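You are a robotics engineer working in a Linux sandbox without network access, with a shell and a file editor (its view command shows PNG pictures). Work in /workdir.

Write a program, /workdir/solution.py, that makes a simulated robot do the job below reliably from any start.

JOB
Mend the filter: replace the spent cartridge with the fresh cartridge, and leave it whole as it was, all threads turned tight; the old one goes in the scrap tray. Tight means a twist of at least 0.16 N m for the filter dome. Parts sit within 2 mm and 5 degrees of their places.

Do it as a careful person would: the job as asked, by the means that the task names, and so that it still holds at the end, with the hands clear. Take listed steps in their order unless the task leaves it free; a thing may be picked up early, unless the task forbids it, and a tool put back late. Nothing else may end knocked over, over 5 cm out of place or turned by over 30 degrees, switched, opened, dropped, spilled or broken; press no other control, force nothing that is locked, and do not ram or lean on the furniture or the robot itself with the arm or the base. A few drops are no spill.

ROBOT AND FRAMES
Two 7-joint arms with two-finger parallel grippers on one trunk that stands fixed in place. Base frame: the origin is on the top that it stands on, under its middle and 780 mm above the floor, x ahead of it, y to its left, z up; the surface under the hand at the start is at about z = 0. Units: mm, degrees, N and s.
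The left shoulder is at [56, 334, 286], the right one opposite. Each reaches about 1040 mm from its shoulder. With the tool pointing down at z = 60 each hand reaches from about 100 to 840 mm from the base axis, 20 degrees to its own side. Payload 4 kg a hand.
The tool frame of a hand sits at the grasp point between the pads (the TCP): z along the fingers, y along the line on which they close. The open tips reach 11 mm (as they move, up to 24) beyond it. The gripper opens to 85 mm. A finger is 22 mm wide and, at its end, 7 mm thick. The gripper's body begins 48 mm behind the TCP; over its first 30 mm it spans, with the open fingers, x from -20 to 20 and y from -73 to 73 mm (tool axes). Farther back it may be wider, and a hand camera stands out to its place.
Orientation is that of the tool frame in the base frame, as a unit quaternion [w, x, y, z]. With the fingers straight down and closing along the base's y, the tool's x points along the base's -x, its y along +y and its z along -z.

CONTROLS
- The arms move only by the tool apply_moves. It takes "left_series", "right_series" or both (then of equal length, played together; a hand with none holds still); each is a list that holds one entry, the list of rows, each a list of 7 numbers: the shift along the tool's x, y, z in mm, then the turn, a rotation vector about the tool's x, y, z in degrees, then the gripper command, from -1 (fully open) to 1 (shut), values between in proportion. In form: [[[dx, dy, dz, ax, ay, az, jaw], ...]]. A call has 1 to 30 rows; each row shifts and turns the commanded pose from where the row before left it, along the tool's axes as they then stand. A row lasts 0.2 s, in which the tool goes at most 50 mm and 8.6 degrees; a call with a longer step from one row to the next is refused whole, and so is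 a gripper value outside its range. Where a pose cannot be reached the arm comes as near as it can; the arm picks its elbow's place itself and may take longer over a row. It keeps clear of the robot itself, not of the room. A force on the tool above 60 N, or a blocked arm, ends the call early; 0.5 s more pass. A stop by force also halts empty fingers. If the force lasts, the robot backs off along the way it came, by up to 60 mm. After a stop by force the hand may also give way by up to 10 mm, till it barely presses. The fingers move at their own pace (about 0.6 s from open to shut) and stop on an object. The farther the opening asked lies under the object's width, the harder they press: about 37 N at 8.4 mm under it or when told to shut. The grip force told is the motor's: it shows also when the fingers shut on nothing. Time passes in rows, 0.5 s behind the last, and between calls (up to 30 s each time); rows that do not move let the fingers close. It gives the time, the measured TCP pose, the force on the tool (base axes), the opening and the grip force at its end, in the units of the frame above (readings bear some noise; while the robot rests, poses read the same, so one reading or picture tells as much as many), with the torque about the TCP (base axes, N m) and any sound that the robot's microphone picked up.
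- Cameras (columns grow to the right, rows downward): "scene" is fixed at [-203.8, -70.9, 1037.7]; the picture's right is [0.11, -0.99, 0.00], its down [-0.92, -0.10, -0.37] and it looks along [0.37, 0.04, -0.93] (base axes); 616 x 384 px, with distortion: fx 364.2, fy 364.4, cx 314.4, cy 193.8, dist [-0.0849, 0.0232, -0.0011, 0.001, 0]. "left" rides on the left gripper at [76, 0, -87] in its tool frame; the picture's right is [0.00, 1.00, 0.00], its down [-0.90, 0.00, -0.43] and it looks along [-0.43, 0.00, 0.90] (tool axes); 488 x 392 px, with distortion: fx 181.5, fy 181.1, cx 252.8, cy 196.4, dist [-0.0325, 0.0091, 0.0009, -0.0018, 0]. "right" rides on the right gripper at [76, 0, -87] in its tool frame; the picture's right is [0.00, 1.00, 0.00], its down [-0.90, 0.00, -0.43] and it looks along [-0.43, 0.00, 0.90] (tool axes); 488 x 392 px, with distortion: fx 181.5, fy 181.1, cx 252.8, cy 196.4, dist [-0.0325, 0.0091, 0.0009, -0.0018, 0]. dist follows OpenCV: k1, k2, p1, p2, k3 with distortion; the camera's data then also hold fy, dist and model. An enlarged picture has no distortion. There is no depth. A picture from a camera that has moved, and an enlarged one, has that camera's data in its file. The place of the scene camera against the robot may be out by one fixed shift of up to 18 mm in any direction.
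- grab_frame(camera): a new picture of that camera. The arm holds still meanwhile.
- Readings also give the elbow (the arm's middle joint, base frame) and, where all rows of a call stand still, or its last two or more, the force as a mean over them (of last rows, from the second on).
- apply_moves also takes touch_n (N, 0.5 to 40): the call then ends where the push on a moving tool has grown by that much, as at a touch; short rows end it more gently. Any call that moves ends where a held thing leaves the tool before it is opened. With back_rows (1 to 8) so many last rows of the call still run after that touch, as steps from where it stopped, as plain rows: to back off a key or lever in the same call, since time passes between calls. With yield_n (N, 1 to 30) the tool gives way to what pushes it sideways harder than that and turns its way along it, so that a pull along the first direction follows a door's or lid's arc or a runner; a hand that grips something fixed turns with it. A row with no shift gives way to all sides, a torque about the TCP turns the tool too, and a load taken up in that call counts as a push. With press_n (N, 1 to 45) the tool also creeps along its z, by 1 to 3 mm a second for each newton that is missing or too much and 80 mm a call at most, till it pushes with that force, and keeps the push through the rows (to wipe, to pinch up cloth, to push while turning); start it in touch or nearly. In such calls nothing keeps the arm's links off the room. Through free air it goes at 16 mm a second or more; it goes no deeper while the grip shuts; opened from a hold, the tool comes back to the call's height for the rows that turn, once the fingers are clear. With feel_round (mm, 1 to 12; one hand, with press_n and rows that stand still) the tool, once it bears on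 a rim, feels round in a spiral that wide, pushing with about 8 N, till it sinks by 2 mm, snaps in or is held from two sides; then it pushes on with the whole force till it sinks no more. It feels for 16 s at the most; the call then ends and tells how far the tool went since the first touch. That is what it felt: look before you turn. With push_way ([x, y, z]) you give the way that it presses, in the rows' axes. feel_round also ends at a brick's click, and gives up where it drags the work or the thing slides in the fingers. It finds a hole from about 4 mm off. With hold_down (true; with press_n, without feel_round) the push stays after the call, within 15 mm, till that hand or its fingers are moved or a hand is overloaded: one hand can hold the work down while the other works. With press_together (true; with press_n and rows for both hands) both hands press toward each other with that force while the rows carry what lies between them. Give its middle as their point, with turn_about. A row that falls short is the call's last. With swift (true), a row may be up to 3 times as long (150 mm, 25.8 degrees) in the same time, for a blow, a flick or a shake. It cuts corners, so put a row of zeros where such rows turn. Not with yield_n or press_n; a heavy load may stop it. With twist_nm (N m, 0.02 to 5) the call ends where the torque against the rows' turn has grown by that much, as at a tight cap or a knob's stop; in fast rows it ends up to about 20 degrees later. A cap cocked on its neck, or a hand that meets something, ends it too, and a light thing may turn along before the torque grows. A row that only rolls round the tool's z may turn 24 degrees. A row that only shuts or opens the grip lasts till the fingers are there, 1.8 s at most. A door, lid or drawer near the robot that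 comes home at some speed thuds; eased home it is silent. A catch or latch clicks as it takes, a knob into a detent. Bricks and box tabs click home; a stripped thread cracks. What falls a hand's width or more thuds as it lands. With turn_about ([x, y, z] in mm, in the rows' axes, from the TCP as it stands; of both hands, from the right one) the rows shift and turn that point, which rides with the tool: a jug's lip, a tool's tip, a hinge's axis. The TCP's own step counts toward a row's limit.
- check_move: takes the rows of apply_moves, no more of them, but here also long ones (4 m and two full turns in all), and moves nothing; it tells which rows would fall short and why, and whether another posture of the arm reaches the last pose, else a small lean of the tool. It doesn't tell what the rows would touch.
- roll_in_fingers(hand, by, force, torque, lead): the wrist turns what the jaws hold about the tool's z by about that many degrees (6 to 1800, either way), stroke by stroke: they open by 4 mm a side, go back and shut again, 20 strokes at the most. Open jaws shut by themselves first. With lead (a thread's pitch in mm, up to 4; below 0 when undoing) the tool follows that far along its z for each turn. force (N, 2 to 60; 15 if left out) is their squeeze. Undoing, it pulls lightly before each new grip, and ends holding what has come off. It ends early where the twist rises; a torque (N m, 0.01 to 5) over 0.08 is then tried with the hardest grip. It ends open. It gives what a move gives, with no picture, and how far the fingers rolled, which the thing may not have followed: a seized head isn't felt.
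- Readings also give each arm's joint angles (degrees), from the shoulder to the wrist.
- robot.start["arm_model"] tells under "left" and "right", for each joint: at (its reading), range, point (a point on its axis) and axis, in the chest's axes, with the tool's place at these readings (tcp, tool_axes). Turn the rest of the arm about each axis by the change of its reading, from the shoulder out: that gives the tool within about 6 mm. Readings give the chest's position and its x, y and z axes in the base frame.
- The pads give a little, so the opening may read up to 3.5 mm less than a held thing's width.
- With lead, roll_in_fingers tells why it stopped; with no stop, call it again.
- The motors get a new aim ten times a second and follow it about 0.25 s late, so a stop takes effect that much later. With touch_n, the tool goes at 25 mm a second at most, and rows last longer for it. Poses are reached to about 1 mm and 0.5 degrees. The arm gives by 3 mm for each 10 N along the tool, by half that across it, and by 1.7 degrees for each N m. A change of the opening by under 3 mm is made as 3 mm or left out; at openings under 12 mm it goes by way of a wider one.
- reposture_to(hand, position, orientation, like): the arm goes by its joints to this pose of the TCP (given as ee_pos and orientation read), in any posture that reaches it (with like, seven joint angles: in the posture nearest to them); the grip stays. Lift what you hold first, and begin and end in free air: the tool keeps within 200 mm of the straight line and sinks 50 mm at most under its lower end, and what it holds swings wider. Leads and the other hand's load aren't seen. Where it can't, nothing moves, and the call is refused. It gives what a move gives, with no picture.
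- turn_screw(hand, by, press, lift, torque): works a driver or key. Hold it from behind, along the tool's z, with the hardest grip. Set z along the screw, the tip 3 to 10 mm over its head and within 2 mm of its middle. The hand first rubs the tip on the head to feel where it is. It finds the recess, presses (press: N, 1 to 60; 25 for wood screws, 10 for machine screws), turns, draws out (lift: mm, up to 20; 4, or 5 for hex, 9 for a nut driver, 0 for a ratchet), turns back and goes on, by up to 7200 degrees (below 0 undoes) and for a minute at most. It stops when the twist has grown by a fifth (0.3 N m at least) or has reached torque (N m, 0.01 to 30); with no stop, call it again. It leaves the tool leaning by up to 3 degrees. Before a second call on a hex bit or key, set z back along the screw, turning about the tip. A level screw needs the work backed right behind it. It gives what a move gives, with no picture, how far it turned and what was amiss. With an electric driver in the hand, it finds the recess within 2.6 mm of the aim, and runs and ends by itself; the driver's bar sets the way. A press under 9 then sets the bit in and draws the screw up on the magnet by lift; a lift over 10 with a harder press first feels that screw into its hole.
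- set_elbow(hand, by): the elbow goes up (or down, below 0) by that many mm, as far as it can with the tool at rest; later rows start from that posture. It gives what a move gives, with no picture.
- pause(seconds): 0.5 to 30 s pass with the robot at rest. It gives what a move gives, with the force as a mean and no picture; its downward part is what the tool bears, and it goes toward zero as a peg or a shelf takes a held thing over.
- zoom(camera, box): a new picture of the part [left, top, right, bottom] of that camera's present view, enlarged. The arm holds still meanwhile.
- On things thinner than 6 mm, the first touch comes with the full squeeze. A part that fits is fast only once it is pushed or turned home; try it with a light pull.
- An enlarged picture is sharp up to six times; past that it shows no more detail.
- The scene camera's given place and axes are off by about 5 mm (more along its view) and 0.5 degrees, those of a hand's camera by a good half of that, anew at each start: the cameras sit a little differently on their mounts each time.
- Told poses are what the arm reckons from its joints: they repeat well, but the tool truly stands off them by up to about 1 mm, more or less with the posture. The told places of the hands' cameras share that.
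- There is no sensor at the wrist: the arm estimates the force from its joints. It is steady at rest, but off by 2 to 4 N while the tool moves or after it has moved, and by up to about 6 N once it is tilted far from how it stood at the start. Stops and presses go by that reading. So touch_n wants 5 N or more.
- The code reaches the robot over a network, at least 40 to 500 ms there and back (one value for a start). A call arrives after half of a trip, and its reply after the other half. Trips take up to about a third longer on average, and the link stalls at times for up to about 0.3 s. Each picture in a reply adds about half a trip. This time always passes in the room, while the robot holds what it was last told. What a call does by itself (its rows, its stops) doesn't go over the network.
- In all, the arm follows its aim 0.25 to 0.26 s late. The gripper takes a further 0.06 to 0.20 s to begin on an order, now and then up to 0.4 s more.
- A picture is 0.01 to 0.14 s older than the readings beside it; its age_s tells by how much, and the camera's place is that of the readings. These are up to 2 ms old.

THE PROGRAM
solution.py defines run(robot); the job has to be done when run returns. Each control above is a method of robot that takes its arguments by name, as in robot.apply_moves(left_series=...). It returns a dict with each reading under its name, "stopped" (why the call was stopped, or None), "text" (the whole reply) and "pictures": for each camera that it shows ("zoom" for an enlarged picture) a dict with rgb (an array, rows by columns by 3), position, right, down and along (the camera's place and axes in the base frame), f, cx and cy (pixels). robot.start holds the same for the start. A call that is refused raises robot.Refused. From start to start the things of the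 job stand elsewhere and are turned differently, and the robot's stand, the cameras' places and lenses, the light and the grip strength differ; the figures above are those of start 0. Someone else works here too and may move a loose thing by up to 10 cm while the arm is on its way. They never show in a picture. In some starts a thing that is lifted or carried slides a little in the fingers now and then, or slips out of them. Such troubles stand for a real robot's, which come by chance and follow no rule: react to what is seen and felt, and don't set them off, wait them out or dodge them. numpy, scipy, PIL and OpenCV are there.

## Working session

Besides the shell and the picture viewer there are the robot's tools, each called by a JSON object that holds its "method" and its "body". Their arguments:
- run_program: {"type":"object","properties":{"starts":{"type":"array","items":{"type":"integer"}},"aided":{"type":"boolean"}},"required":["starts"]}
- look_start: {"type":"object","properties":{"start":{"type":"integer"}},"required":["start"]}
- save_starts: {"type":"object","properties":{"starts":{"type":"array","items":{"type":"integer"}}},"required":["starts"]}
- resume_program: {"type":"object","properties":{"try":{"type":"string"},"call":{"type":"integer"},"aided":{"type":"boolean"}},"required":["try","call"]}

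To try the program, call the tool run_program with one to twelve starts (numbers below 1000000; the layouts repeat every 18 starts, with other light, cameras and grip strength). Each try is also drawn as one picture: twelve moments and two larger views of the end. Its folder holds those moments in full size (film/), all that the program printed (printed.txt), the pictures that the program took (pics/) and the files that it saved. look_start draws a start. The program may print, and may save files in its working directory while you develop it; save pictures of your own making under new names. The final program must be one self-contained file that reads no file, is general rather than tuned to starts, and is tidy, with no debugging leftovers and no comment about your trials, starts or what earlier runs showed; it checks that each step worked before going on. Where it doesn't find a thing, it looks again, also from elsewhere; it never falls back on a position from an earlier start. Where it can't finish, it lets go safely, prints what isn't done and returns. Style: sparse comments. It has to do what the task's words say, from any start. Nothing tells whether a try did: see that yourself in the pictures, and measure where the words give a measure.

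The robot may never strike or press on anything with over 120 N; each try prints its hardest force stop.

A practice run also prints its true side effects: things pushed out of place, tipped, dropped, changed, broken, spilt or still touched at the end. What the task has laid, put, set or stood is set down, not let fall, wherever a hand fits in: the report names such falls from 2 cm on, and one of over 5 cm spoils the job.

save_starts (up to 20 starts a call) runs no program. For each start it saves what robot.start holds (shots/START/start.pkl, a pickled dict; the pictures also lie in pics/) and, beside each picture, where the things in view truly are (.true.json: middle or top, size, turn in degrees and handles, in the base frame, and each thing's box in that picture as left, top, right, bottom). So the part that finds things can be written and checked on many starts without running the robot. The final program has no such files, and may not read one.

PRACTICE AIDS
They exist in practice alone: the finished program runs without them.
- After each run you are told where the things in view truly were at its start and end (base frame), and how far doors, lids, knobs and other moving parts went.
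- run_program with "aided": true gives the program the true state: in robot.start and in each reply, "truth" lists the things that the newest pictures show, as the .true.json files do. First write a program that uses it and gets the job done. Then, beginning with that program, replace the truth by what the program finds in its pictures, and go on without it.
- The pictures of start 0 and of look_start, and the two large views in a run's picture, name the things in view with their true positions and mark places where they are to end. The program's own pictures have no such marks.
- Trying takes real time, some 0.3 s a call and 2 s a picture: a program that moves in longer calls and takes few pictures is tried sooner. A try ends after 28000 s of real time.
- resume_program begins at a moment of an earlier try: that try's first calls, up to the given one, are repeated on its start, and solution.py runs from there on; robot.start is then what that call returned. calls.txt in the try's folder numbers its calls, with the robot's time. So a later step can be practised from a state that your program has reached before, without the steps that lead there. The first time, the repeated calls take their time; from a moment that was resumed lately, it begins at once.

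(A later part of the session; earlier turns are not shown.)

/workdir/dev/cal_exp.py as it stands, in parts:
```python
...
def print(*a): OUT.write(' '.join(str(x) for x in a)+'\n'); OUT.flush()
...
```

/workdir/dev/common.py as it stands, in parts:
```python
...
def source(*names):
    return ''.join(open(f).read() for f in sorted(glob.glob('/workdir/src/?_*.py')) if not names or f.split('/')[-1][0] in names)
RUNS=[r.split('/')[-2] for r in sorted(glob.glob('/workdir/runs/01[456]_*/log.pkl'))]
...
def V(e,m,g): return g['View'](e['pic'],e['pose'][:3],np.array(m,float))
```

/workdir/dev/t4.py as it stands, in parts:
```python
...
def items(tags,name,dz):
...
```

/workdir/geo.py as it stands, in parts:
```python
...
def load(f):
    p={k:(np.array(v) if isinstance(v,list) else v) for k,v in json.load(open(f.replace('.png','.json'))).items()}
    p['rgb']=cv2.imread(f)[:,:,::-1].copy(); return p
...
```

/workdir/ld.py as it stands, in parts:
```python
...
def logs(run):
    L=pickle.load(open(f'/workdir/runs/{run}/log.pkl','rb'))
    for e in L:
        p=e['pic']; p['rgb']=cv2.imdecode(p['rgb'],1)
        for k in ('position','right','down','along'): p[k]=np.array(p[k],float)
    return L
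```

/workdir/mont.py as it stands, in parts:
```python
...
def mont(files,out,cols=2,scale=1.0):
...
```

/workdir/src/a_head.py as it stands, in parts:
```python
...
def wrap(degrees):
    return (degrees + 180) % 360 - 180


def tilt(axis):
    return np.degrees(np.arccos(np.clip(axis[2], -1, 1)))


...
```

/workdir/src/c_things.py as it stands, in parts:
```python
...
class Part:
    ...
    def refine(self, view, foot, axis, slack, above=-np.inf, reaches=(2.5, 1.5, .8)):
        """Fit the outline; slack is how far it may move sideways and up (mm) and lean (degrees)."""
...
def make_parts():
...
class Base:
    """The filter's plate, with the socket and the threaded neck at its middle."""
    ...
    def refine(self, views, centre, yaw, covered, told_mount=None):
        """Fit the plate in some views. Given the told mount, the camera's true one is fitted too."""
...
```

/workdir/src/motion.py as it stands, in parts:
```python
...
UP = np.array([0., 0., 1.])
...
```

```bash
cd /workdir && cat src/motion.py src/aided.py
```

```text
import cv2
import numpy as np
from scipy.optimize import least_squares
from scipy.spatial.transform import Rotation

UP = np.array([0., 0., 1.])
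DOWN = np.diag([-1., 1., -1.])


class Trouble(Exception):
    pass


class Slipped(Trouble):
    pass


def turn(vector):
    return Rotation.from_rotvec(vector, degrees=True).as_matrix()


def axes(pose):
    """Tool axes of a pose [x, y, z, lean about x, lean about y, yaw]."""
    return turn([pose[3], pose[4], 0]) @ turn([0, 0, pose[5]]) @ DOWN


def attitude(R, near):
    pivot = np.cross(-UP, R[:, 2])
    size = np.linalg.norm(pivot)
    lean = pivot * np.degrees(np.arctan2(size, -R[2, 2])) / max(size, 1e-9)
    flat = turn(-lean) @ R
    yaw = np.degrees(np.arctan2(-flat[1, 0], -flat[0, 0]))
    return np.array([lean[0], lean[1], near + (yaw - near + 180) % 360 - 180])


def pose_at(xy, z, yaw, lean=(0, 0)):
    return np.array([xy[0], xy[1], z, lean[0], lean[1], yaw], float)


def shifted(pose, dx=0., dy=0., dz=0., dyaw=0.):
    return pose + np.array([dx, dy, dz, 0, 0, dyaw])


class Arm:
    def __init__(self, robot, side):
        self.robot, self.side = robot, side
        self.sign = 1 if side == 'left' else -1
        self.shoulder = np.array(robot.start['arm_model'][side]['point'][0][:2])
        self.reply = robot.start
        self.opening = 85.
        self.aim = self.pose

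    def __getitem__(self, name):
        return np.array(self.reply[f'{self.side}_{name}'], float)

    def bearing(self, xy):
        d = np.asarray(xy[:2]) - self.shoulder
        return np.degrees(np.arctan2(d[1], d[0]))

    def wrapped(self, yaw, xy):
        """The same yaw, on the branch that the wrist reaches at xy."""
        middle = self.bearing(xy) + 170 * self.sign
        return middle + (yaw - middle + 180) % 360 - 180

    @property
    def pose(self):
        w, x, y, z = self['orientation']
        near = self.bearing(self['ee_pos']) + self.sign * (170 - self['joint angles'][6])
        return np.r_[self['ee_pos'], attitude(Rotation.from_quat([x, y, z, w]).as_matrix(), near)]

    @property
    def gap(self):
        return float(self['finger_gap'])

    def rows(self, poses):
        """Rows in steps of 0.1, with each remainder carried on to the next."""
        rows, p, R = [], self.aim[:3], axes(self.aim)
        for pose in poses:
            shift = np.round(R.T @ (pose[:3] - p), 1)
            twist = np.round(Rotation.from_matrix(R.T @ axes(pose)).as_rotvec(degrees=True), 1)
            p, R = p + R @ shift, R @ turn(twist)
            rows.append([float(v) for v in (*shift, *twist, 1 - self.opening / 42.5)])
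        return rows

    def reaches(self, *poses):
        path, before = [], self.aim
        for pose in poses:
            n = int(abs(pose[5] - before[5]) // 120) + 1
            path += [before + (pose - before) * (k + 1) / n for k in range(n)]
            before = pose
        text = self.robot.check_move(**{self.side + '_series': [self.rows(path)]})['text']
        return 'fall short' not in text

    def play(self, poses, **options):
        for k in range(0, len(poses), 30):
            part, before = poses[k:k + 30], self.aim
            self.reply = self.robot.apply_moves(**{self.side + '_series': [self.rows(part)]}, **options)
            stopped = self.reply['stopped']
            self.aim = part[-1].copy()
            if stopped and 'lies on the row' in stopped:
                way = self.aim[:3] - before[:3]
                self.aim = before + (self.aim - before) * ((self.pose[:3] - before[:3]) @ way) / max(way @ way, 1e-9)
            elif stopped:
                self.aim = self.pose
            if stopped:
                return stopped
        return None

    def line(self, goal, step=35., swing=8., rest=0):
        d = goal - self.aim
        n = max(np.linalg.norm(d[:3]) / step, (np.hypot(d[3], d[4]) + abs(d[5])) / swing)
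        weights = np.ones(1) if n <= 1 else np.r_[.5, np.ones(int(np.ceil(n)) - 1), .5]
        return [self.aim + d * s for s in np.cumsum(weights) / weights.sum()] + [goal] * rest

    def go(self, goal, step=35., swing=8., rest=0):
        """A move through free air."""
        stopped = self.play(self.line(goal, step, swing, rest))
        if stopped:
            raise (Slipped if self.opening == 0 and self['grip_force'] >= 0 and self.gap < 6 else Trouble)(stopped)
        miss = self.pose - self.aim
        if np.linalg.norm(miss[:3]) > 8 or np.abs(miss[3:]).max() > 4:
            self.aim = self.pose
            raise Trouble(f'the {self.side} arm fell short of its goal'+self.reply['text'][-400:])
        self.aim = self.aim + .25 * miss

    def pause(self):
        self.reply = self.robot.pause(seconds=.5)

    def settle(self, goal, step=20.):
        """A move that is trimmed until the reading agrees with the goal."""
        self.go(goal, step)
        for _ in range(3):
            self.pause()
            miss = goal - self.pose
            if np.linalg.norm(miss[:2]) < .35 and abs(miss[2]) < .8:
                break
            miss[3:] *= .5
            self.play([self.aim + .85 * miss])
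        self.aim = goal.copy()

    def grip(self, opening):
        self.opening = opening
        self.play([self.aim])
        return self.gap

import pickle
LOG=[]
OUT=open('log.txt','w')
def print(*a): OUT.write(' '.join(str(x) for x in a)+'\n'); OUT.flush()
def log(a,tag):
    print(f"{a.reply['time_s']:.0f} {a.side[0]} {tag}: p{np.round(a.pose,1).tolist()} F{a['contact_force'].tolist()} Tz{a['wrist_torque'][2]} gap {a.gap} g {a['grip_force']} j{a['joint angles'].astype(int).tolist()} {(a.reply['stopped'] or '')[:150]} {a.reply.get('sound','')}")
T={}
def keep(a,tag,r,cam):
    for t in r.get('truth',[]): T[t['name']]=t
    p=dict(r['pictures'][cam]); p['rgb']=cv2.imencode('.png',p['rgb'])[1]
    LOG.append(dict(tag=tag,side=a.side,pic=p,pose=a.pose,gap=a.gap,truth={t['name']:t for t in r.get('truth',[])}))
def shot(a,tag):
    a.pause(); keep(a,tag,a.robot.grab_frame(camera=a.side),a.side)
def zoom(a,tag,X,r):
    a.pause()
    p=a.robot.start['pictures'][a.side]; P=a.pose; R=axes(P)
    d=R.T@(np.array(X,float)-P[:3])-[76,0,-87]
    z=d@[-.43,0,.903]; u=p['cx']+p['f']*d[1]/z; v=p['cy']+p['f']*(d@[-.903,0,-.43])/z
    h=max(r*p['f']/z,33); w=h*488/392
    keep(a,tag,a.robot.zoom(camera=a.side,box=[int(max(0,u-w)),int(max(0,v-h)),int(min(488,u+w)),int(min(392,v+h))]),'zoom')
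def C(n): return np.array(T[n]['centre'],float)
def held(a,n,tag,dz,r):
    zoom(a,tag,a.pose[:3]+[0,0,dz],r)
    print('   ',tag,n,np.round(C(n)-a.pose[:3],1),T[n]['tilt'])
def touch(a,z,n=6):
    s=a.play(a.line(pose_at(a.aim,z,a.aim[5],a.aim[3:5]),3),touch_n=n); log(a,'touch'); return s
def up(a,z,step=25): a.go(pose_at(a.aim,z,a.aim[5],a.aim[3:5]),step)
def elbow(a):
    a.reply=a.robot.set_elbow(hand=a.side,by=200); a.aim=a.pose; log(a,'elbow')
def park(a):
    up(a,max(a.aim[2],380))
    if a.aim[0]<250: a.go(pose_at([250,100*a.sign],380,a.wrapped(180,[250,100*a.sign])))
    a.go(pose_at([450,470*a.sign],400,a.wrapped(180,[450,470*a.sign]))); elbow(a)
def chase(a,n,z,tag,zc,r,yaw=-180):
    for k in range(3):
        P=C(n); a.go(pose_at(P,max(a.aim[2],z+70),yaw)); up(a,z); zoom(a,tag,[*P[:2],zc],r)
        if n in LOG[-1]['truth'] and np.linalg.norm(C(n)-P)<3: return
        shot(a,'missing'); up(a,230); shot(a,'search'); print('MOVED',n,P,C(n),a.reply['time_s'])
def run(robot):
    try: job(robot)
    except Trouble as e:
        print('TROUBLE',repr(e))
        for a in ARMS: log(a,'end'); print(a.reply['text'][-900:]); shot(a,'end')
        for a in ARMS:
            if a.aim[0]<400: a.aim=a.pose; a.grip(85); up(a,260); shot(a,'end')
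        print([(n,T[n]['centre'],T[n]['tilt']) for n in ('fresh cartridge','spent cartridge','brass screen','filter dome') if n in T])
    pickle.dump(LOG,open('log.pkl','wb'))
def job(robot):
    global ARMS
    r,l=ARMS=Arm(robot,'right'),Arm(robot,'left')
    for t in robot.start['truth']: T[t['name']]=t
    for a in (l,r): up(a,380)
    park(l)
    r.go(pose_at([130,0],380,-180)); up(r,300); elbow(r); shot(r,'survey'); log(r,'survey')
    A=C('filter dome')[:2]
    for yaw,z in ((-180,230),(-255,185),(-165,185),(-75,185)):
        r.go(pose_at(A,z,yaw)); zoom(r,'base',[*A,18],75)
    r.grip(66); r.go(pose_at(A,185,-250)); r.settle(pose_at(A,103,-250)); log(r,'at dome')
    z=103
    for k in range(5):
        r.grip(0); push=4 if k==0 else 1
        r.play([pose_at(A,z-push,-250)]*2); log(r,'pressed')
        s=r.play(r.line(pose_at(A,z-push+1.5,-70),swing=4 if k==0 else 8)); z+=1.5; log(r,'undone')
        r.play([pose_at(A,z,-70)])
        if k<4: r.grip(60); r.go(pose_at(A,z,-250))
    up(r,z+10,4); log(r,'lifted'); zoom(r,'off',[*A,18],75)
    up(r,205,12); held(r,'filter dome','dome held',-60,50)
    F=C('fresh cartridge')[:2]
    spots=[np.array(s,float) for s in ((190,70),(195,-20),(190,-95),(120,-100),(110,105))]
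    spots=[s for s in spots if np.linalg.norm(s-F)>70]
    if F[1]>0: spots=spots[::-1]
    Dp,Sp=spots[0],spots[1]
    r.go(pose_at(Dp,205,-180),20); held(r,'filter dome','dome held',-60,50); up(r,100); touch(r,75); r.grip(70); up(r,185)
    zoom(r,'dome parked',[*Dp,60],70)
    r.go(pose_at(A,185,-180)); r.grip(30); up(r,150); zoom(r,'screen',[*A,86],35)
    r.settle(pose_at(C('brass screen'),113,-180)); r.grip(0); up(r,135,8); held(r,'brass screen','screen held',-24,32)
    r.go(pose_at(Sp,135,-180),20); up(r,50); held(r,'brass screen','screen held',-24,32); touch(r,28,5); r.grip(30); up(r,80)
    zoom(r,'screen parked',[*Sp,9],35); up(r,150)
    r.go(pose_at(A,150,-180)); r.grip(52); zoom(r,'spent',[*A,84],35)
    r.settle(pose_at(C('spent cartridge'),80,-180)); r.grip(0); up(r,130,8); held(r,'spent cartridge','spent held',-25,42)
    r.go(pose_at([87,200],130,-180),20); up(r,75); held(r,'spent cartridge','spent held',-25,42); touch(r,52); r.grip(52); up(r,180)
    shot(r,'tray')
    a=r if F[1]>0 or np.linalg.norm(F-r.shoulder)>245 and F[0]>100 else l
    r.go(pose_at(A,200,-180)); elbow(r); zoom(r,'empty',[*A,18],75)
    if a is l:
        park(r); l.go(pose_at([150,0],380,170)); log(l,'in')
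        for yaw,z in ((170,230),(80,185),(10,185),(230,185)):
            l.go(pose_at(A,z,yaw)); zoom(l,'base',[*A,18],75)
    up(a,230); shot(a,'search'); a.grip(55)
    for k in range(2):
        F=C('fresh cartridge')[:2]
        away=F-r.shoulder; lean=np.zeros(2)
        yaw=180
        if np.linalg.norm(away)<150:
            away/=np.linalg.norm(away); lean=15*np.array([-away[1],away[0]]); yaw=np.degrees(np.arctan2(-away[1],-away[0]))
        elif F[0]<100: yaw=90
        G=pose_at(F,56,a.wrapped(yaw,F),lean)
        H=G.copy(); H[:3]-=axes(G)[:,2]*60
        W=H.copy(); W[:3]-=axes(G)[:,2]*100
        print('reach',G,a.reaches(W,H,G))
        a.go(W); a.go(H); log(a,'hover'); zoom(a,'fresh',[*F,62],45); shot(a,'hover')
        if np.linalg.norm(C('fresh cartridge')[:2]-F)<3 and 'fresh cartridge' in LOG[-1]['truth']: break
        a.go(W); shot(a,'search'); print('MOVED',F,C('fresh cartridge'))
    a.settle(G); zoom(a,'fresh in jaws',[*F,50],42); print('   now',C('fresh cartridge')); a.grip(0); log(a,'gripped'); a.go(H,12); held(a,'fresh cartridge','fresh held',-25,42)
    a.go(W,20)
    I=pose_at(A,W[2],a.wrapped(180,A),(0,0)); I[3:]=attitude(turn([0,0,I[5]-G[5]])@axes(G),I[5])
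    a.go(I,20); up(a,115); held(a,'fresh cartridge','fresh held',-25,42)
    off=C('fresh cartridge')-a.pose[:3]
    a.settle(shifted(I,0,0,-off[2]+31+43-I[2])); touch(a,70); a.grip(52); a.go(a.aim-np.r_[axes(a.aim)[:,2]*80,0,0,0])
    if a is l: park(l); r.go(pose_at([150,0],380,-180)); elbow(r)
    r.go(pose_at(A,150,-180)); zoom(r,'fresh seated',[*A,84],35); r.grip(30); up(r,230); shot(r,'search')
    chase(r,'brass screen',80,'screen parked',9,35)
    r.settle(pose_at(C('brass screen'),36,-180)); r.grip(0); log(r,'gripped'); up(r,135,15)
    r.go(pose_at(C('fresh cartridge'),135,-180),20); held(r,'brass screen','screen held',-24,32)
    r.settle(pose_at(C('fresh cartridge'),124,-180)); touch(r,106,5); r.grip(30); up(r,150); zoom(r,'screen',[*A,86],35)
    up(r,185); r.grip(70); chase(r,'filter dome',185,'dome parked',60,70)
    r.settle(pose_at(C('filter dome'),83,-180)); r.grip(0); up(r,205,15)
    r.go(pose_at(A,205,-180),20); held(r,'filter dome','dome held',-60,50); r.go(pose_at(A,205,-70)); r.settle(pose_at(A,130,-70),10); touch(r,100)
    z=r.pose[2]
    for k in range(7):
        r.grip(0); r.play([pose_at(A,z-3.5,-70)]*2); log(r,'pressed')
        s=r.play(r.line(pose_at(A,z-5,-250),swing=4),twist_nm=.3); log(r,'turned'); z=r.pose[2]
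        if s: break
        r.play([pose_at(A,z,-250)]); r.grip(60); r.go(pose_at(A,z,-70))
    for k in range(5):
        r.play([pose_at(A,z-4.5,r.aim[5])]); r.play([shifted(r.aim,dyaw=-2)]*4); log(r,'tight')
        if r['wrist_torque'][2]>.35: break
    zoom(r,'tight',[*A,18],75)
    y=r.aim[5]; r.play([pose_at(A,z,r.aim[5]+1)]); r.grip(70); up(r,200); zoom(r,'done',[*A,18],75)
    r.go(pose_at(A,200,-250)); r.settle(pose_at(A,103,-250)); r.grip(0); r.play([pose_at(A,99,-250)]*2); P=[]
    for k in range(14):
        r.play([shifted(r.aim,dyaw=3)]*2); P.append((round(r.pose[5]+250,1),r['wrist_torque'][2]))
    print('breakaway',[(float(a),float(b)) for a,b in P]); zoom(r,'loosened',[*A,18],75); print(T['filter base']['yaw'])
    r.play([pose_at(A,103,r.aim[5])]); r.grip(70); up(r,200)
```

```bash
cd /workdir && cat dev/common.py ld.py mont.py kin.py dev/t4.py dev/t9.py dev/t11.py; ls runs; ls runs/016_start32 runs/016_start32/pics | head -30
```

```text
import sys, glob, pickle, cv2, numpy as np
sys.path.insert(0,'/workdir')
from ld import logs
from mont import mont
def source(*names):
    return ''.join(open(f).read() for f in sorted(glob.glob('/workdir/src/?_*.py')) if not names or f.split('/')[-1][0] in names)
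RUNS=[r.split('/')[-2] for r in sorted(glob.glob('/workdir/runs/01[456]_*/log.pkl'))]
def draw(v,pts,s=2,col=(0,255,0),im=None):
    if im is None: im=cv2.resize(v.rgb[:,:,::-1].astype(np.uint8),None,fx=s,fy=s,interpolation=cv2.INTER_CUBIC)
    for u in (v.project(np.array(pts))+.5)*s-.5:
        cv2.circle(im,(int(u[0]*16),int(u[1]*16)),14,col,-1,cv2.LINE_AA,4)
    return im
np.set_printoptions(linewidth=200,suppress=True)
def V(e,m,g): return g['View'](e['pic'],e['pose'][:3],np.array(m,float))
import pickle, cv2, numpy as np
def logs(run):
    L=pickle.load(open(f'/workdir/runs/{run}/log.pkl','rb'))
    for e in L:
        p=e['pic']; p['rgb']=cv2.imdecode(p['rgb'],1)
        for k in ('position','right','down','along'): p[k]=np.array(p[k],float)
    return L
import sys, cv2, numpy as np
def mont(files,out,cols=2,scale=1.0):
    ims=[cv2.imread(f) if isinstance(f,str) else f for f in files]
    h=max(i.shape[0] for i in ims); w=max(i.shape[1] for i in ims)
    rows=(len(ims)+cols-1)//cols
    M=np.zeros((rows*h,cols*w,3),np.uint8)
    for k,i in enumerate(ims):
        M[k//cols*h:k//cols*h+i.shape[0],k%cols*w:k%cols*w+i.shape[1]]=i
    if scale!=1: M=cv2.resize(M,None,fx=scale,fy=scale,interpolation=cv2.INTER_AREA if scale<1 else cv2.INTER_CUBIC)
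    cv2.imwrite(out,M)
if __name__=='__main__':
    mont(sys.argv[3:],sys.argv[1],int(sys.argv[2]))
import numpy as np, pickle
from scipy.spatial.transform import Rotation as Rot
from scipy.optimize import least_squares
st=pickle.load(open('/workdir/shots/0/start.pkl','rb'))
def fk(h,q,st=st):
    m=st['arm_model'][h]; R=np.eye(3); t=np.array(st['chest position'],float); pts=[];axs=[]
    for a,p,d in zip(m['axis'],m['point'],np.radians(np.array(q)-m['at'])):
        a=np.array(a)/np.linalg.norm(a); p=np.array(p); pts.append(R@p+t); axs.append(R@a)
        Q=Rot.from_rotvec(a*d).as_matrix(); t=t+R@(p-Q@p); R=R@Q
    return R@m['tcp']+t, R@np.array(m['tool_axes']).T, np.array(pts), np.array(axs)
if __name__=='__main__':
    print(fk('right',[65,24,-18,124,13,33,-133])[:3])
    print(fk('right',[30, 54, -82, 123, 62, 65, 116])[:2])
from common import *
exec(source('a','b')); G=globals()
def rect(c,yaw,L=64.5,W=27.5,z=16.6):
    pts=[];tan=[]
    for k,(a,b) in enumerate(((L,28),(W,65),(L,28),(W,65))):
        out,along=level(yaw+90*k),level(yaw+90*k+90)
        s=np.arange(-b+3,b-2,3.)[:,None]
        pts.append(out*a+along*s); tan.append(along+0*s)
    return np.vstack(pts)+[c[0],c[1],z],np.vstack(tan)
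def hidden(P,eye,c):
    t=np.arange(0,200,2.)[:,None,None]; Q=P+unit(eye-P)*t
    return ((np.hypot(Q[...,0]-c[0],Q[...,1]-c[1])<30)&(Q[...,2]<125)).any(0)
M={}
for r in RUNS:
    L=logs(r)
    es=[e for e in L if e['tag']=='base' and e['side']=='right']
    N=np.r_[0,-31.2,-111.2,0,0,0]; x=np.r_[90,N,117,-5]
    for reach in (7,3,1.5,1):
        obs=[]
        for e in es:
            v=V(e,x[1:7],G); P,T=rect(x[7:],x[0]); ok=~hidden(P,v.eye,x[7:])
            f,n,w=v.edges(P[ok],T[ok],reach,True); obs.append((v,ok,f,n,w))
        def res(x,pr=True):
            P,_=rect(x[7:],x[0])
            return np.concatenate([((v.project(P[ok],x[1:7])-f)*n).sum(1)*w/v.scale(P[0])*.3 for v,ok,f,n,w in obs]+([(x[1:4]-N[:3])/3*.3,x[4:7]/.35*.3] if pr else []))
        x=least_squares(res,x,loss='soft_l1',f_scale=reach*.25).x
    M[r]=x[1:7]
pickle.dump(M,open('mounts.pkl','wb'))
def radon(items,hs,rs,arc):
    A=np.zeros((len(hs),len(rs)))
    for v,foot in items:
        b=bearing(v.eye-foot); a=b+arc
        for i,h in enumerate(hs):
            P=foot+UP*h+level(a)[None]*rs[:,None,None]; T=level(a+90)[None]+0*P
            u,n=v.normals(P,T); A[i]+=(v.read(v.grain,u)*doubled(n)).sum(-1).mean(-1)
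    return A/len(items)
from scipy.ndimage import maximum_filter
def peaks(name,items,hs,rs,arc):
    A=radon(items,hs,rs,arc); m=(A==maximum_filter(A,(9,5)))&(A>.3)
    print(name,sorted([(round(float(A[i,j]),2),float(hs[i]),float(rs[j])) for i,j in zip(*np.nonzero(m))],reverse=True)[:14])
def items(tags,name,dz):
    out=[]
    for r in RUNS:
        for e in logs(r):
            if e['tag'] in tags and e['side']=='right' and name in e['truth']:
                c=np.array(e['truth'][name]['centre'],float)
                if name=='filter base': c[1]-=11
                out.append((V(e,M[r],G),c-UP*dz))
    return out
near=np.arange(-80,81,5.); full=np.arange(0,360,6.)
I=items(('base',),'filter dome',59); peaks('dome near',I,np.arange(-4,124,.5),np.arange(3,30,.25),near); peaks('dome full',I,np.arange(60,124,.5),np.arange(3,30,.25),full)
I=items(('screen','screen parked'),'brass screen',12); peaks('screen near',I,np.arange(-2,26,.5),np.arange(3,22,.25),near); peaks('screen full',I,np.arange(-2,26,.5),np.arange(3,22,.25),full)
I=items(('spent','fresh seated'),'spent cartridge',31)+items(('fresh seated',),'fresh cartridge',31); peaks('cart near',I,np.arange(40,66,.5),np.arange(3,22,.25),near); peaks('cart full',I,np.arange(40,66,.5),np.arange(3,22,.25),full)
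I=items(('empty',),'filter base',19); peaks('base full',I,np.arange(14,42,.5),np.arange(12,32,.25),full)
I=items(('dome parked',),'filter dome',59); I=[(v,f) for v,f in I if f[2]<5]; peaks('parked near',I,np.arange(-4,124,.5),np.arange(3,30,.25),near); peaks('parked full',I,np.arange(60,124,.5),np.arange(3,30,.25),full)
I=items(('dome held',),'filter dome',59); peaks('held near',I,np.arange(-4,124,.5),np.arange(20,30,.25),near*.6)
I=items(('fresh','fresh held'),'fresh cartridge',31)+items(('spent held',),'spent cartridge',31); peaks('cart near',I,np.arange(-3,66,.5),np.arange(6,18,.25),near*.7)
from common import *
import time, collections
exec(source('a','b','c')); G=globals()
M=pickle.load(open('mounts.pkl','rb'))
dome,screen,spent,fresh=make_parts(); base=Base(dome); tray=Tray()
NAME={dome:'filter dome',screen:'brass screen',spent:'spent cartridge',fresh:'fresh cartridge'}
N=np.r_[0,-31.2,-111.2,0,0,0]
def rank(gs,t,off):
    out=[];
    for g in gs:
        c=g[1]+off(g)
        if all(apart(c,o[1])>15 for o in out): out.append((g[0],c))
        if len(out)>8: break
    k=[i for i,o in enumerate(out) if apart(o[1],t)<9]
    wrong=[o for o in out if apart(o[1],t)>=9]
    return (f'#{k[0]} {out[k[0]][0]:.2f} d{apart(out[k[0]][1],t):.0f}' if k else 'MISS')+(f' vs {wrong[0][0]:.2f}@{wrong[0][1][:2].round()}' if wrong else '')

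for r in [r for r in RUNS if r[-2:] in ('19','25','27','32','35','t2')]:
    for e in logs(r):
        if e['tag'] not in ('search','tray','end') or 'dist' not in e['pic']: continue
        if e['pose'][0]>400: continue
        v=V(e,M[r] if e['side']=='right' else N,G); c=np.r_[v.tcp[:2],0]; s=f"{e['tag']} {e['side'][0]}{e['pose'][:3].round()}"
        for p in (dome,screen):
            t=e['truth'].get(NAME[p])
            if t is None or t['centre'][2]>70: continue
            t0=time.time(); ax=[UP]+([turn(level(a)*tl)@UP for tl in p.tilts for a in np.arange(0,360,15.)] if t['tilt']>10 else [])
            gs=p.guesses(v,c+UP*p.height/2,300,2.5,ax); s+=f' | {p.name[:5]} '+rank(gs,t['centre'],lambda g:g[2]*p.height/2)+f' {time.time()-t0:.1f}s'+(f' {gs[0][2].round(2)}' if t['tilt']>10 else '')
        if r[:3]=='016' and r[-2:] in ('19','25','27','32','35') or r[-2:]=='t2': print(r[4:],s)
from common import *
import time, collections
exec(source('a','b','c')); G=globals()
M=pickle.load(open('mounts.pkl','rb'))
dome,screen,spent,fresh=make_parts(); base=Base(dome); tray=Tray()
NAME={dome:'filter dome',screen:'brass screen',spent:'spent cartridge',fresh:'fresh cartridge'}
N=np.r_[0,-31.2,-111.2,0,0,0]

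ims=[]
for r in RUNS[2::2]:
    C=Counter(); k=0
    for e in logs(r):
        if e['tag'] in ('survey','search') and 'dist' in e['pic']:
            v=V(e,M[r] if e['side']=='right' else N,G); C.add(v,v.tcp-UP*25); k+=1
            if k==1: first=C.bare.copy()
    im=np.dstack([C.bare*255,C.bare*255,first*255]).astype(np.uint8)[60:260,70:330][::-1,::-1]
    ims.append(im)
mont(ims,'../m1.png',4,1.6)
002_start1
003_start13
003_start14
004_start14
005_start14
006_start14
007_start14
008_start14
009_start14
010_start14
011_start14
012_start14
013_start2
014_start2
014_start3
015_start15
015_start17
015_start3
015_start4
015_start6
015_start8
016_start18
016_start19
016_start23
016_start25
016_start27
016_start28
016_start29
016_start30
016_start31
016_start32
016_start34
016_start35
017_start19
017_start2
017_start25
runs/016_start32:
calls.txt
film
film.png
log.pkl
log.txt
pics
printed.txt
solution.py

runs/016_start32/pics:
000_left.json
000_left.png
000_right.json
000_right.png
000_scene.json
000_scene.png
012_right.json
012_right.png
016_zoom.json
016_zoom.png
020_zoom.json
020_zoom.png
023_zoom.json
023_zoom.png
027_zoom.json
027_zoom.png
078_zoom.json
078_zoom.png
082_zoom.json
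```

View /workdir/start0/pics/000_scene.png

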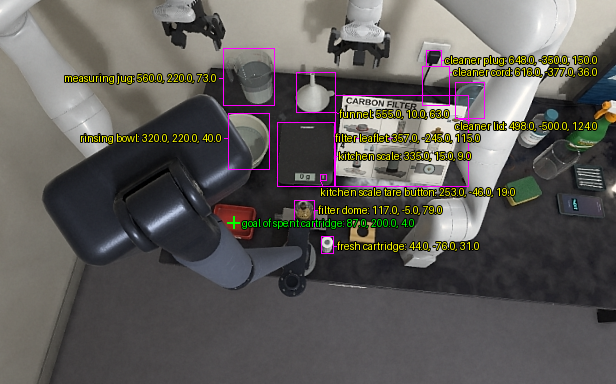

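```bash
cd /workdir && python -c "
from ld import logs
from mont import mont
import cv2
L=logs('016_start19')
print([(i,e['tag']) for i,e in enumerate(L)])
ims=[e['pic']['rgb'][:,:,::-1] for e in L if e['tag'] in ('survey','dome held','screen held','spent held','fresh held','screen','fresh in jaws','off')]
mont(ims[:12],'m1.png',4,.8)
"; cat runs/016_start32/log.txt | cut -c1-260 | tail -32; head -c 1500 runs/016_start32/calls.txt
```

```text
[(0, 'survey'), (1, 'base'), (2, 'base'), (3, 'base'), (4, 'base'), (5, 'off'), (6, 'dome held'), (7, 'dome held'), (8, 'dome parked'), (9, 'screen'), (10, 'screen held'), (11, 'screen held'), (12, 'screen parked'), (13, 'spent'), (14, 'spent held'), (15, 'spent held'), (16, 'tray'), (17, 'empty'), (18, 'base'), (19, 'base'), (20, 'base'), (21, 'base'), (22, 'search'), (23, 'fresh'), (24, 'hover'), (25, 'fresh in jaws'), (26, 'fresh held'), (27, 'fresh held'), (28, 'fresh seated'), (29, 'search'), (30, 'screen parked'), (31, 'screen held'), (32, 'screen'), (33, 'dome parked'), (34, 'dome held'), (35, 'tight'), (36, 'done'), (37, 'loosened')]
right_wrist_torque: [0.16, 0.01, -0.12]
right_finger_gap: 0.0
right_grip_force: 24.7
right_joint angles: [48.8, 20.7, -22.8, 120.3, 12.0, 41.2, -79.5]
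right_elbow: [161.0, -224.1, 679.9]
right joints allow a turn about the tool's z of: [160.0, -320.0]
chest position: [-0.0, 0.2, 285.6]
chest axes: [[1.0, 0.0, 0.0], [0.0, 1.0, 0.0], [0.0, 0.0, 1.0]]
heard: thud
stopped in row 1 (right hand): the held thing left the tool; the commanded pose is now the measured one
300 l end: p[449.1, 470.1, 399.6, 0.2, 0.3, 180.3] F[0.2, -1.1, 0.2] Tz-0.11 gap 52.4 g 0.1 j[-16, 13, 5, 73, -1, 92, 20]  
time_s: 300.2
left_ee_pos: [449.1, 470.1, 399.6]
left_orientation: [-0.002, 1.0, 0.003, -0.003]
left_contact_force: [0.2, -1.1, 0.2]
left_wrist_torque: [0.03, -0.11, -0.11]
left_finger_gap: 52.4
left_grip_force: 0.1
left_joint angles: [-16.1, 13.8, 5.2, 73.6, -1.0, 92.9, 20.7]
left_elbow: [155.1, 363.0, 694.1]
left hand out of reach, approached as far as the arm can: row 1
right_ee_pos: [451.1, -469.5, 400.1]
right_orientation: [0.0, 1.0, 0.003, -0.001]
right_contact_force: [-0.7, 0.5, 1.5]
right_wrist_torque: [-0.06, -0.02, -0.1]
right_finger_gap: 52.0
right_grip_force: 0.0
right_joint angles: [0.6, 14.5, 28.3, 73.9, -6.8, 93.4, 27.0]
right_elbow: [167.9, -335.1, 693.2]
chest position: [-0.0, 0.2, 285.6]
chest axes: [[1.0, 0.0, 0.0], [0.0, 1.0, 0.0], [0.0, 0.0, 1.0]]
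[('fresh cartridge', [116.0, -5.0, 53.0], 0), ('spent cartridge', [88.0, 200.0, 35.0], 0), ('brass screen', [199.0, -45.0, 13.0], 127), ('filter dome', [189.0, 70.0, 59.0], 0)]
1 1.6 s apply_moves
2 3.1 s apply_moves
3 4.0 s apply_moves
4 9.6 s apply_moves
5 10.6 s set_elbow
6 16.2 s apply_moves
7 17.9 s apply_moves
8 18.9 s set_elbow
9 20.1 s pause
10 20.3 s grab_frame
11 21.9 s apply_moves
12 23.1 s pause
13 23.4 s zoom
14 26.3 s apply_moves
15 27.5 s pause
16 27.8 s zoom
17 31.2 s apply_moves
18 32.4 s pause
19 32.6 s zoom
20 36.0 s apply_moves
21 37.3 s pause
22 37.5 s zoom
23 38.7 s apply_moves
24 44.0 s apply_moves
25 45.9 s apply_moves
26 47.1 s pause
27 48.0 s apply_moves
28 49.2 s pause
29 50.9 s apply_moves
30 52.1 s apply_moves
31 58.8 s apply_moves
32 62.7 s apply_moves
33 63.6 s apply_moves
34 64.7 s apply_moves
35 70.2 s apply_moves
36 72.0 s apply_moves
37 73.2 s apply_moves
38 78.7 s apply_moves
39 79.5 s apply_moves
40 80.7 s apply_moves
41 86.2 s apply_moves
42 87.8 s apply_moves
43 88.9 s apply_moves
44 94.4 s apply_moves
45 95.3 s apply_moves
46 96.4 s apply_moves
47 101.9 s apply_moves
48 103.7 s apply_moves
49 104.9 s apply_moves
50 110.5 s apply_moves
51 111.4 s apply_moves
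52 112.5 s apply_moves
53 118.0 s apply_moves
54 119.6 s apply_moves
55 120.7 s apply_moves
56 126.2 s apply_moves
57 127.1 s apply_moves
58 128.6 s apply_moves
59 129.8 s pause
60 130.0 s zoom
61 132.6 s apply_moves
62 133.8 s pause
63 134.0 s zoom
64 137.8 s apply_moves
65 139.0 s pause
66 139.2 s zoom
67 141.2 s apply_moves
68 143.8 s apply_moves
69 144.9 s apply_moves
70 146.8 s apply_moves
71 148.0 s pause
72 148.2 s zoom
73 149.8 s apply_moves
74 151.
```

View /workdir/m1.png

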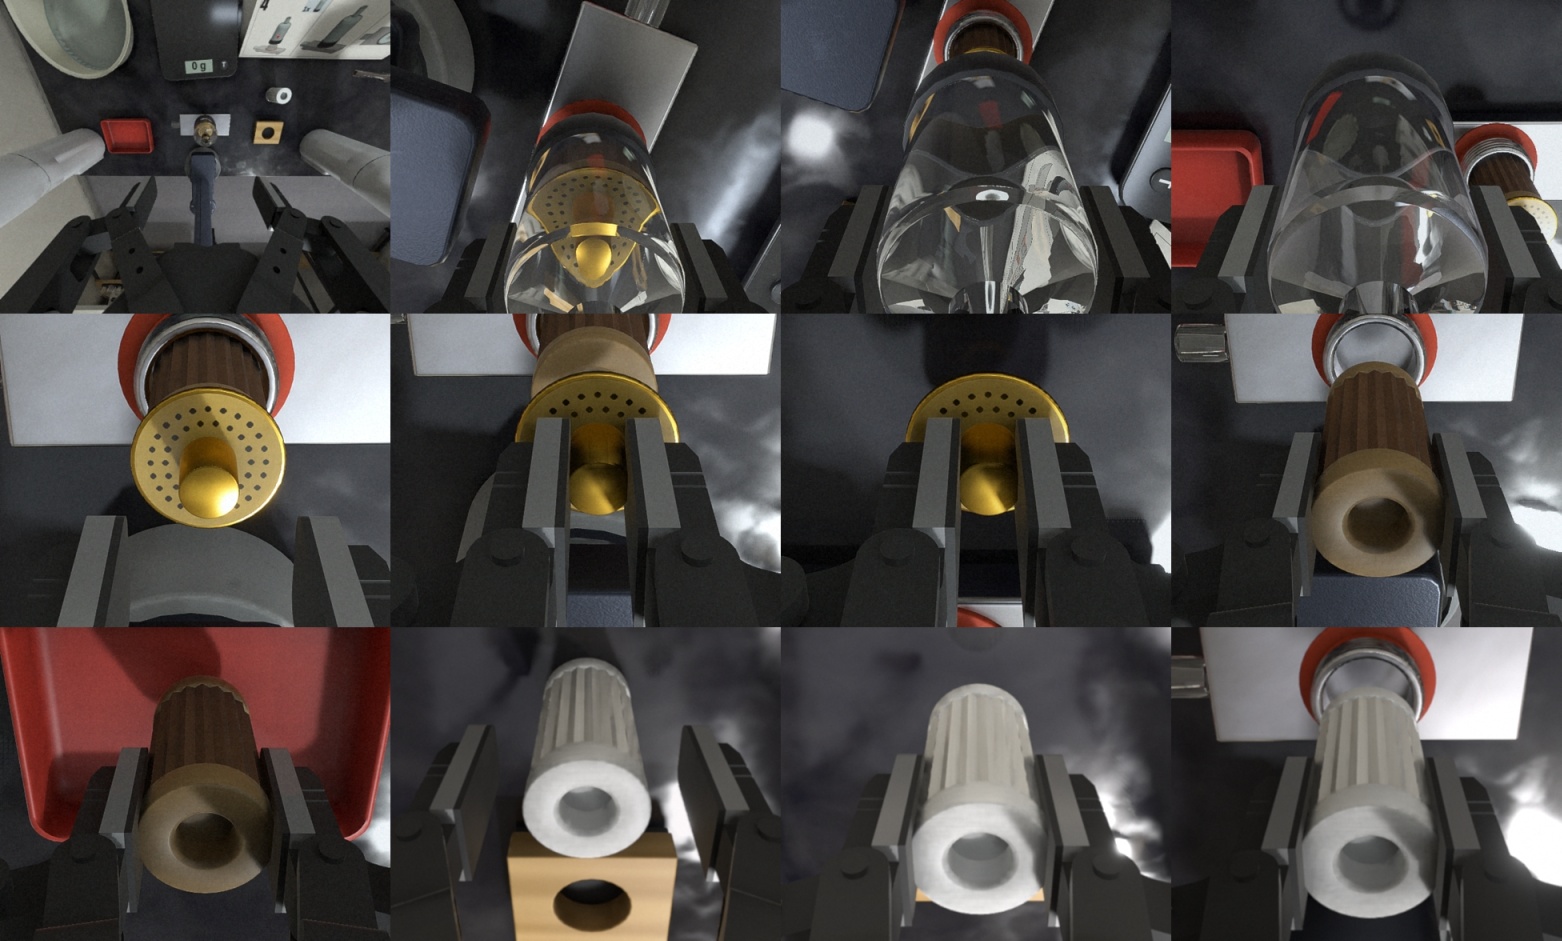

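```bash
cd /workdir/dev && cat > t12.py <<'EOF'
from common import *
import time
exec(source('a','b','c')); G=globals()
M=pickle.load(open('mounts.pkl','rb'))
dome,screen,spent,fresh=make_parts(); base=Base(dome)
NAME={dome:'filter dome',screen:'brass screen',spent:'spent cartridge',fresh:'fresh cartridge'}
N=np.r_[0,-31.2,-111.2,0,0,0]
rng=np.random.default_rng(0)
for r in RUNS:
    L=logs(r); s=r[4:]
    for side,cov in (('right',True),('left',False)):
        es=[e for e in L if e['tag']=='base' and e['side']==side]
        if not es: continue
        vs=[V(e,N,G) for e in es]; t0=time.time()
        sc,c,y=base.refine(vs,np.array([117.,-5,0])+np.r_[rng.normal(0,2,2),0],90+rng.normal(0,2),cov,N)
        s+=f' | {side[0]} {sc:.2f} {c[:2].round(1)} {y:.1f} {(vs[0].mount-N).round(1)} {time.time()-t0:.1f}s'
        if side=='right':
            m=vs[0].mount
            for e in L:
                if e['tag'] in('off','empty','tight','done','loosened') and e['side']=='right':
                    sc,c2,y2=base.refine([V(e,m,G)],c,y,e['tag']!='empty')
                    s+=f" {e['tag'][:2]} {sc:.2f} {(c2-c)[:2].round(1)} {y2-y:.1f}/{wrap(e['truth']['filter base']['yaw']-es[0]['truth']['filter base']['yaw']) if 'filter base' in e['truth'] else 99:.0f}"
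    print(s)
EOF
python t12.py
```

```text
start2 | r 0.92 [117.1  -5.4] 89.7 [-1.3 -1.  -0.3  0.  -0.2 -0.1] 0.2s of 0.87 [ 0.2 -0. ] 0.4/0 em 0.95 [0.4 0. ] 0.3/0 do 0.93 [-0.9  0.1] -2.6/-3 | l 0.73 [117.4  -5.3] 90.5 [ 4.4 -3.1 -5.7 -0.4  0.1  0. ] 0.2s
start3 | r 0.94 [117.2  -5.1] 89.8 [-1.7 -0.3  3.1 -0.1  0.2  0.1] 0.2s of 0.93 [-0.4  0.5] 1.0/1
start15 | r 0.92 [117.1  -4.6] 89.9 [-0.5  0.8  0.4  0.4  0.1  0. ] 0.2s of 0.93 [-0.1 -1.1] 0.7/1 em 0.95 [-0.1 -0.6] 0.7/1 do 0.98 [ 0.1 -0.6] 0.8/1 | l 0.74 [117.3  -5.5] 90.8 [ 1.7 -2.6  2.   0.1 -0.1 -0. ] 0.2s
start3 | r 0.94 [117.3  -4.9] 89.7 [-1.3  1.3  3.5  0.3  0.1  0.1] 0.2s of 0.91 [0.2 0.4] 0.1/0 em 0.96 [0.5 0.6] 0.1/0 do 0.97 [-0.9  0.5] -1.3/-1 | l 0.91 [117.5  -4.1] 90.1 [-1.1  1.3  0.6  0.  -0.3 -0.1] 0.2s
start4 | r 0.90 [117.2  -5.3] 89.7 [0.1 1.7 6.4 0.1 0.  0. ] 0.2s of 0.92 [ 0.5 -0.5] 0.9/1 em 0.95 [ 0.8 -0. ] 0.8/1 do 0.98 [0.6 1.8] -1.0/-1 | l 0.78 [117.8  -4.9] 90.6 [ 2.7 -4.4  2.1 -0.2 -0.1 -0.1] 0.2s
start6 | r 0.95 [117.1  -5.2] 89.7 [-2.   1.5 -2.7 -0.   0.1  0.1] 0.2s of 0.93 [0. 0.] 0.0/0 em 0.97 [-0.3 -0.3] 0.1/0 do 0.96 [-0.5 -0.5] 0.2/0
start8 | r 0.92 [116.9  -5.1] 90.2 [-0.6 -0.8  4.9  0.1 -0.2 -0.1] 0.2s of 0.94 [ 0.3 -0.3] 0.1/0 em 0.97 [0.1 0.3] -0.0/0 do 0.95 [ 0.6 -0.3] -3.3/-3 | l 0.90 [117.3  -4.9] 90.3 [0.3 1.  2.6 0.3 0.  0. ] 0.2s
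start19 | r 0.95 [117.9  -5. ] 89.8 [-2.8  3.3 -5.2  0.  -0.   0. ] 0.2s of 0.87 [-0.9 -0.1] 0.3/0 em 0.96 [-0.7  0.1] 0.4/0 ti 0.93 [-1.5  0.5] -2.9/-3 do 0.94 [-1.4  0.6] -3.0/-3 lo 0.90 [-1.9  1.3] -2.8/-3 | l 0.79 [116.9  -5.1] 90.3 [-1.7 -0.   1.3 -0.3  0.1  0. ] 0.3s
start23 | r 0.94 [117.4  -5.1] 89.9 [-1.7 -2.7  4.8  0.2  0.1  0. ] 0.2s of 0.86 [0.5 0.5] -0.1/0 em 0.97 [0.  0.6] -0.1/0 ti 0.93 [0.5 0.4] -2.8/-3 do 0.94 [0.3 0.7] -2.8/-3 lo 0.91 [-0.1  1.3] -2.7/-3 | l 0.94 [117.4  -5. ] 89.7 [-5.5  1.2  1.2  0.4 -0.2 -0.1] 0.2s
start25 | r 0.94 [116.9  -5.2] 90.0 [ 0.3 -2.9 -2.4  0.1  0.   0. ] 0.2s of 0.92 [-0.2 -0.4] 0.2/0 em 0.96 [-0.2 -0.1] 0.2/0 ti 0.96 [ 0.2 -0.3] 0.4/0 do 0.97 [-0.1 -0.4] 0.8/1 lo 0.90 [ 0.1 -0. ] 0.8/1
start27 | r 0.95 [117.6  -5.5] 89.8 [-2.3  0.2 -2.7 -0.1  0.2  0.1] 0.2s of 0.88 [-0.3  0.1] -0.1/0 em 0.97 [-0.5  0.3] -0.2/0 ti 0.89 [0.7 0.9] 0.1/0 do 0.97 [0.2 0.6] 0.2/0 lo 0.87 [0.5 0.7] 0.2/0 | l 0.91 [117.6  -4.8] 89.7 [ 1.5  0.9  3.1  0.6 -0.  -0. ] 0.3s
start28 | r 0.93 [117.2  -5. ] 90.1 [ 2.6  2.8 -2.3  0.1  0.1  0. ] 0.3s of 0.92 [ 0.  -0.4] 0.1/0 em 0.96 [ 0.1 -0.1] 0.0/0 ti 0.97 [0.2 0.1] 0.1/0 do 0.97 [ 0.5 -0.5] 0.7/1 lo 0.90 [ 0.3 -0. ] 0.8/1 | l 0.85 [117.3  -5.2] 90.0 [ 0.3 -0.2  4.8  0.4  0.1  0. ] 0.4s
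start29 | r 0.96 [116.9  -5. ] 89.6 [ 1.1  2.4 -7.7  0.3  0.2  0.1] 0.2s of 0.94 [-1.1 -1. ] 0.5/0 em 0.97 [-0.9 -0.7] 0.3/0 ti 0.97 [ 0.1 -0.2] 1.3/2 do 0.97 [-0.1 -0.1] 1.9/2 lo 0.90 [0.3 0.1] 1.9/2 | l 0.73 [116.3  -5.4] 90.5 [ 0.4 -2.9 -0.8 -0.4  0.1  0. ] 0.3s
start30 | r 0.95 [117.5  -4.9] 89.6 [ 0.7  0.9 -2.5  0.1  0.2  0.1] 0.3s of 0.92 [0.2 0.1] -0.1/0 em 0.97 [0.3 0.1] -0.1/0 ti 0.95 [-0.8 -0. ] -0.1/0 do 0.97 [-0.3 -0.1] -0.0/0 lo 0.89 [-0.5  0.2] -0.0/0 | l 0.88 [117.3  -4.6] 89.6 [-0.5  1.2 -2.5  0.1  0.1  0.1] 0.3s
start31 | r 0.94 [116.8  -5.2] 90.3 [-2.6 -0.3  0.4 -0.1  0.4  0.2] 0.2s of 0.92 [-0.5 -0.3] 0.1/0 em 0.97 [-0.3  0.2] 0.1/0 ti 0.92 [0.6 0.3] 0.5/0 do 0.97 [-0.1  0.1] 0.6/1 lo 0.90 [0.4 0.6] 0.6/1 | l 0.75 [116.8  -5. ] 90.2 [-1.1 -3.5  0.3 -0.1 -0.1 -0. ] 0.2s
start32 | r 0.94 [117.   -4.5] 89.9 [-1.   1.4  5.9  0.  -0.2 -0.1] 0.2s of 0.93 [ 0.1 -0.3] 0.1/0 em 0.96 [0.1 0. ] 0.0/0 | l 0.82 [117.4  -4.9] 90.1 [ 2.   0.9  0.7  0.3 -0.1 -0.1] 0.4s
start34 | r 0.94 [117.1  -4.7] 90.0 [-1.6  2.6  1.6 -0.1  0.1  0. ] 0.2s of 0.93 [ 0.  -0.3] 0.2/0 em 0.97 [-0.2 -0.3] 0.2/0 ti 0.86 [-0.3 -0.7] 0.2/0 do 0.93 [-0.2 -0.2] 0.1/0 lo 0.91 [-0.4 -0. ] 0.1/0 | l 0.83 [117.1  -4.9] 90.1 [-0.7  0.2  3.1  0.2  0.1  0. ] 0.3s
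start35 | r 0.93 [117.1  -4.5] 89.9 [-2.1  1.1 -6.   0.5  0.1  0.1] 0.4s of 0.90 [-0.2 -0.1] 0.0/0 em 0.97 [-0.3  0.2] 0.3/0 ti 0.91 [-0.1 -0.4] -1.7/-2 do 0.95 [-0.5  0. ] -2.0/-2 lo 0.92 [-0.7 -0.2] -1.1/-1
```

```bash
cd /workdir/dev && cat > t13.py <<'EOF'
from common import *
import time, collections
exec(source('a','b','c')); G=globals()
M=pickle.load(open('mounts.pkl','rb'))
dome,screen,spent,fresh=make_parts(); base=Base(dome)
NAME={dome:'filter dome',screen:'brass screen',spent:'spent cartridge',fresh:'fresh cartridge'}
TAG={'dome held':(dome,83),'screen held':(screen,36),'spent held':(spent,58),'fresh held':(fresh,56)}
N=np.r_[0,-31.2,-111.2,0,0,0]
out=collections.defaultdict(list); ims=[]
for r in RUNS:
    for e in logs(r):
        if e['tag'] in TAG and e['side']=='right' and abs(e['pose'][3:5]).max()<3:
            p,h=TAG[e['tag']]
            if NAME[p] not in e['truth']: continue
            v=V(e,M[r],G); t=np.array(e['truth'][NAME[p]]['centre'])-UP*p.height/2
            best=max((p.refine(v,v.tcp-UP*(h+dz),UP,(1,4,2)) for dz in (-6,0,6)),key=lambda g:g[0])
            out[e['tag']].append((best[0],*(best[1]-t),tilt(best[2]),e['truth'][NAME[p]]['tilt'],*(t-v.tcp+UP*h)))
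for k,a in out.items():
    a=np.array(a); print(k,len(a)); print(' mean',a.mean(0).round(2)); print(' std ',a.std(0).round(2)); print(' min ',a.min(0).round(2)); print(' max ',a.max(0).round(2))
EOF
python t13.py
```

```text
dome held 52
 mean [ 0.37 -0.12 -0.25  0.43  0.49  0.13  0.    0.04 -0.11]
 std  [0.02 0.53 0.58 1.88 0.29 0.34 0.46 0.37 0.83]
 min  [ 0.33 -1.1  -1.45 -3.58  0.12  0.   -0.9  -0.9  -4.2 ]
 max  [0.42 2.06 1.21 5.02 1.65 1.   1.1  1.   0.9 ]
screen held 52
 mean [ 0.43 -2.75  4.12  4.1   0.54  0.12  2.31 -4.01 -4.13]
 std  [ 0.11 12.24 20.44 20.38  0.37  0.37 12.37 20.43 19.  ]
 min  [   0.    -83.35   -0.78   -1.66    0.05    0.     -1.3  -108.9   -99.3 ]
 max  [  0.63   0.85 108.68 106.84   1.55   2.    83.8    0.7    0.8 ]
spent held 36
 mean [ 0.63 -0.79 -0.01 -0.38  0.31  0.06  0.19  0.12  0.02]
 std  [0.03 0.49 0.49 0.67 0.16 0.23 0.35 0.29 0.42]
 min  [ 0.56 -1.74 -1.12 -1.54  0.05  0.   -0.6  -0.4  -0.6 ]
 max  [0.68 0.57 1.32 0.87 0.89 1.   1.1  0.7  1.1 ]
fresh held 6
 mean [ 0.61 -0.79 -0.31  0.56  0.55  0.   -0.32  0.23  1.17]
 std  [0.07 0.3  0.08 0.38 0.21 0.   0.36 0.17 1.84]
 min  [ 0.49 -1.19 -0.48 -0.07  0.11  0.   -1.   -0.1  -0.2 ]
 max  [ 0.69 -0.39 -0.23  1.17  0.75  0.    0.2   0.4   5.  ]
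```

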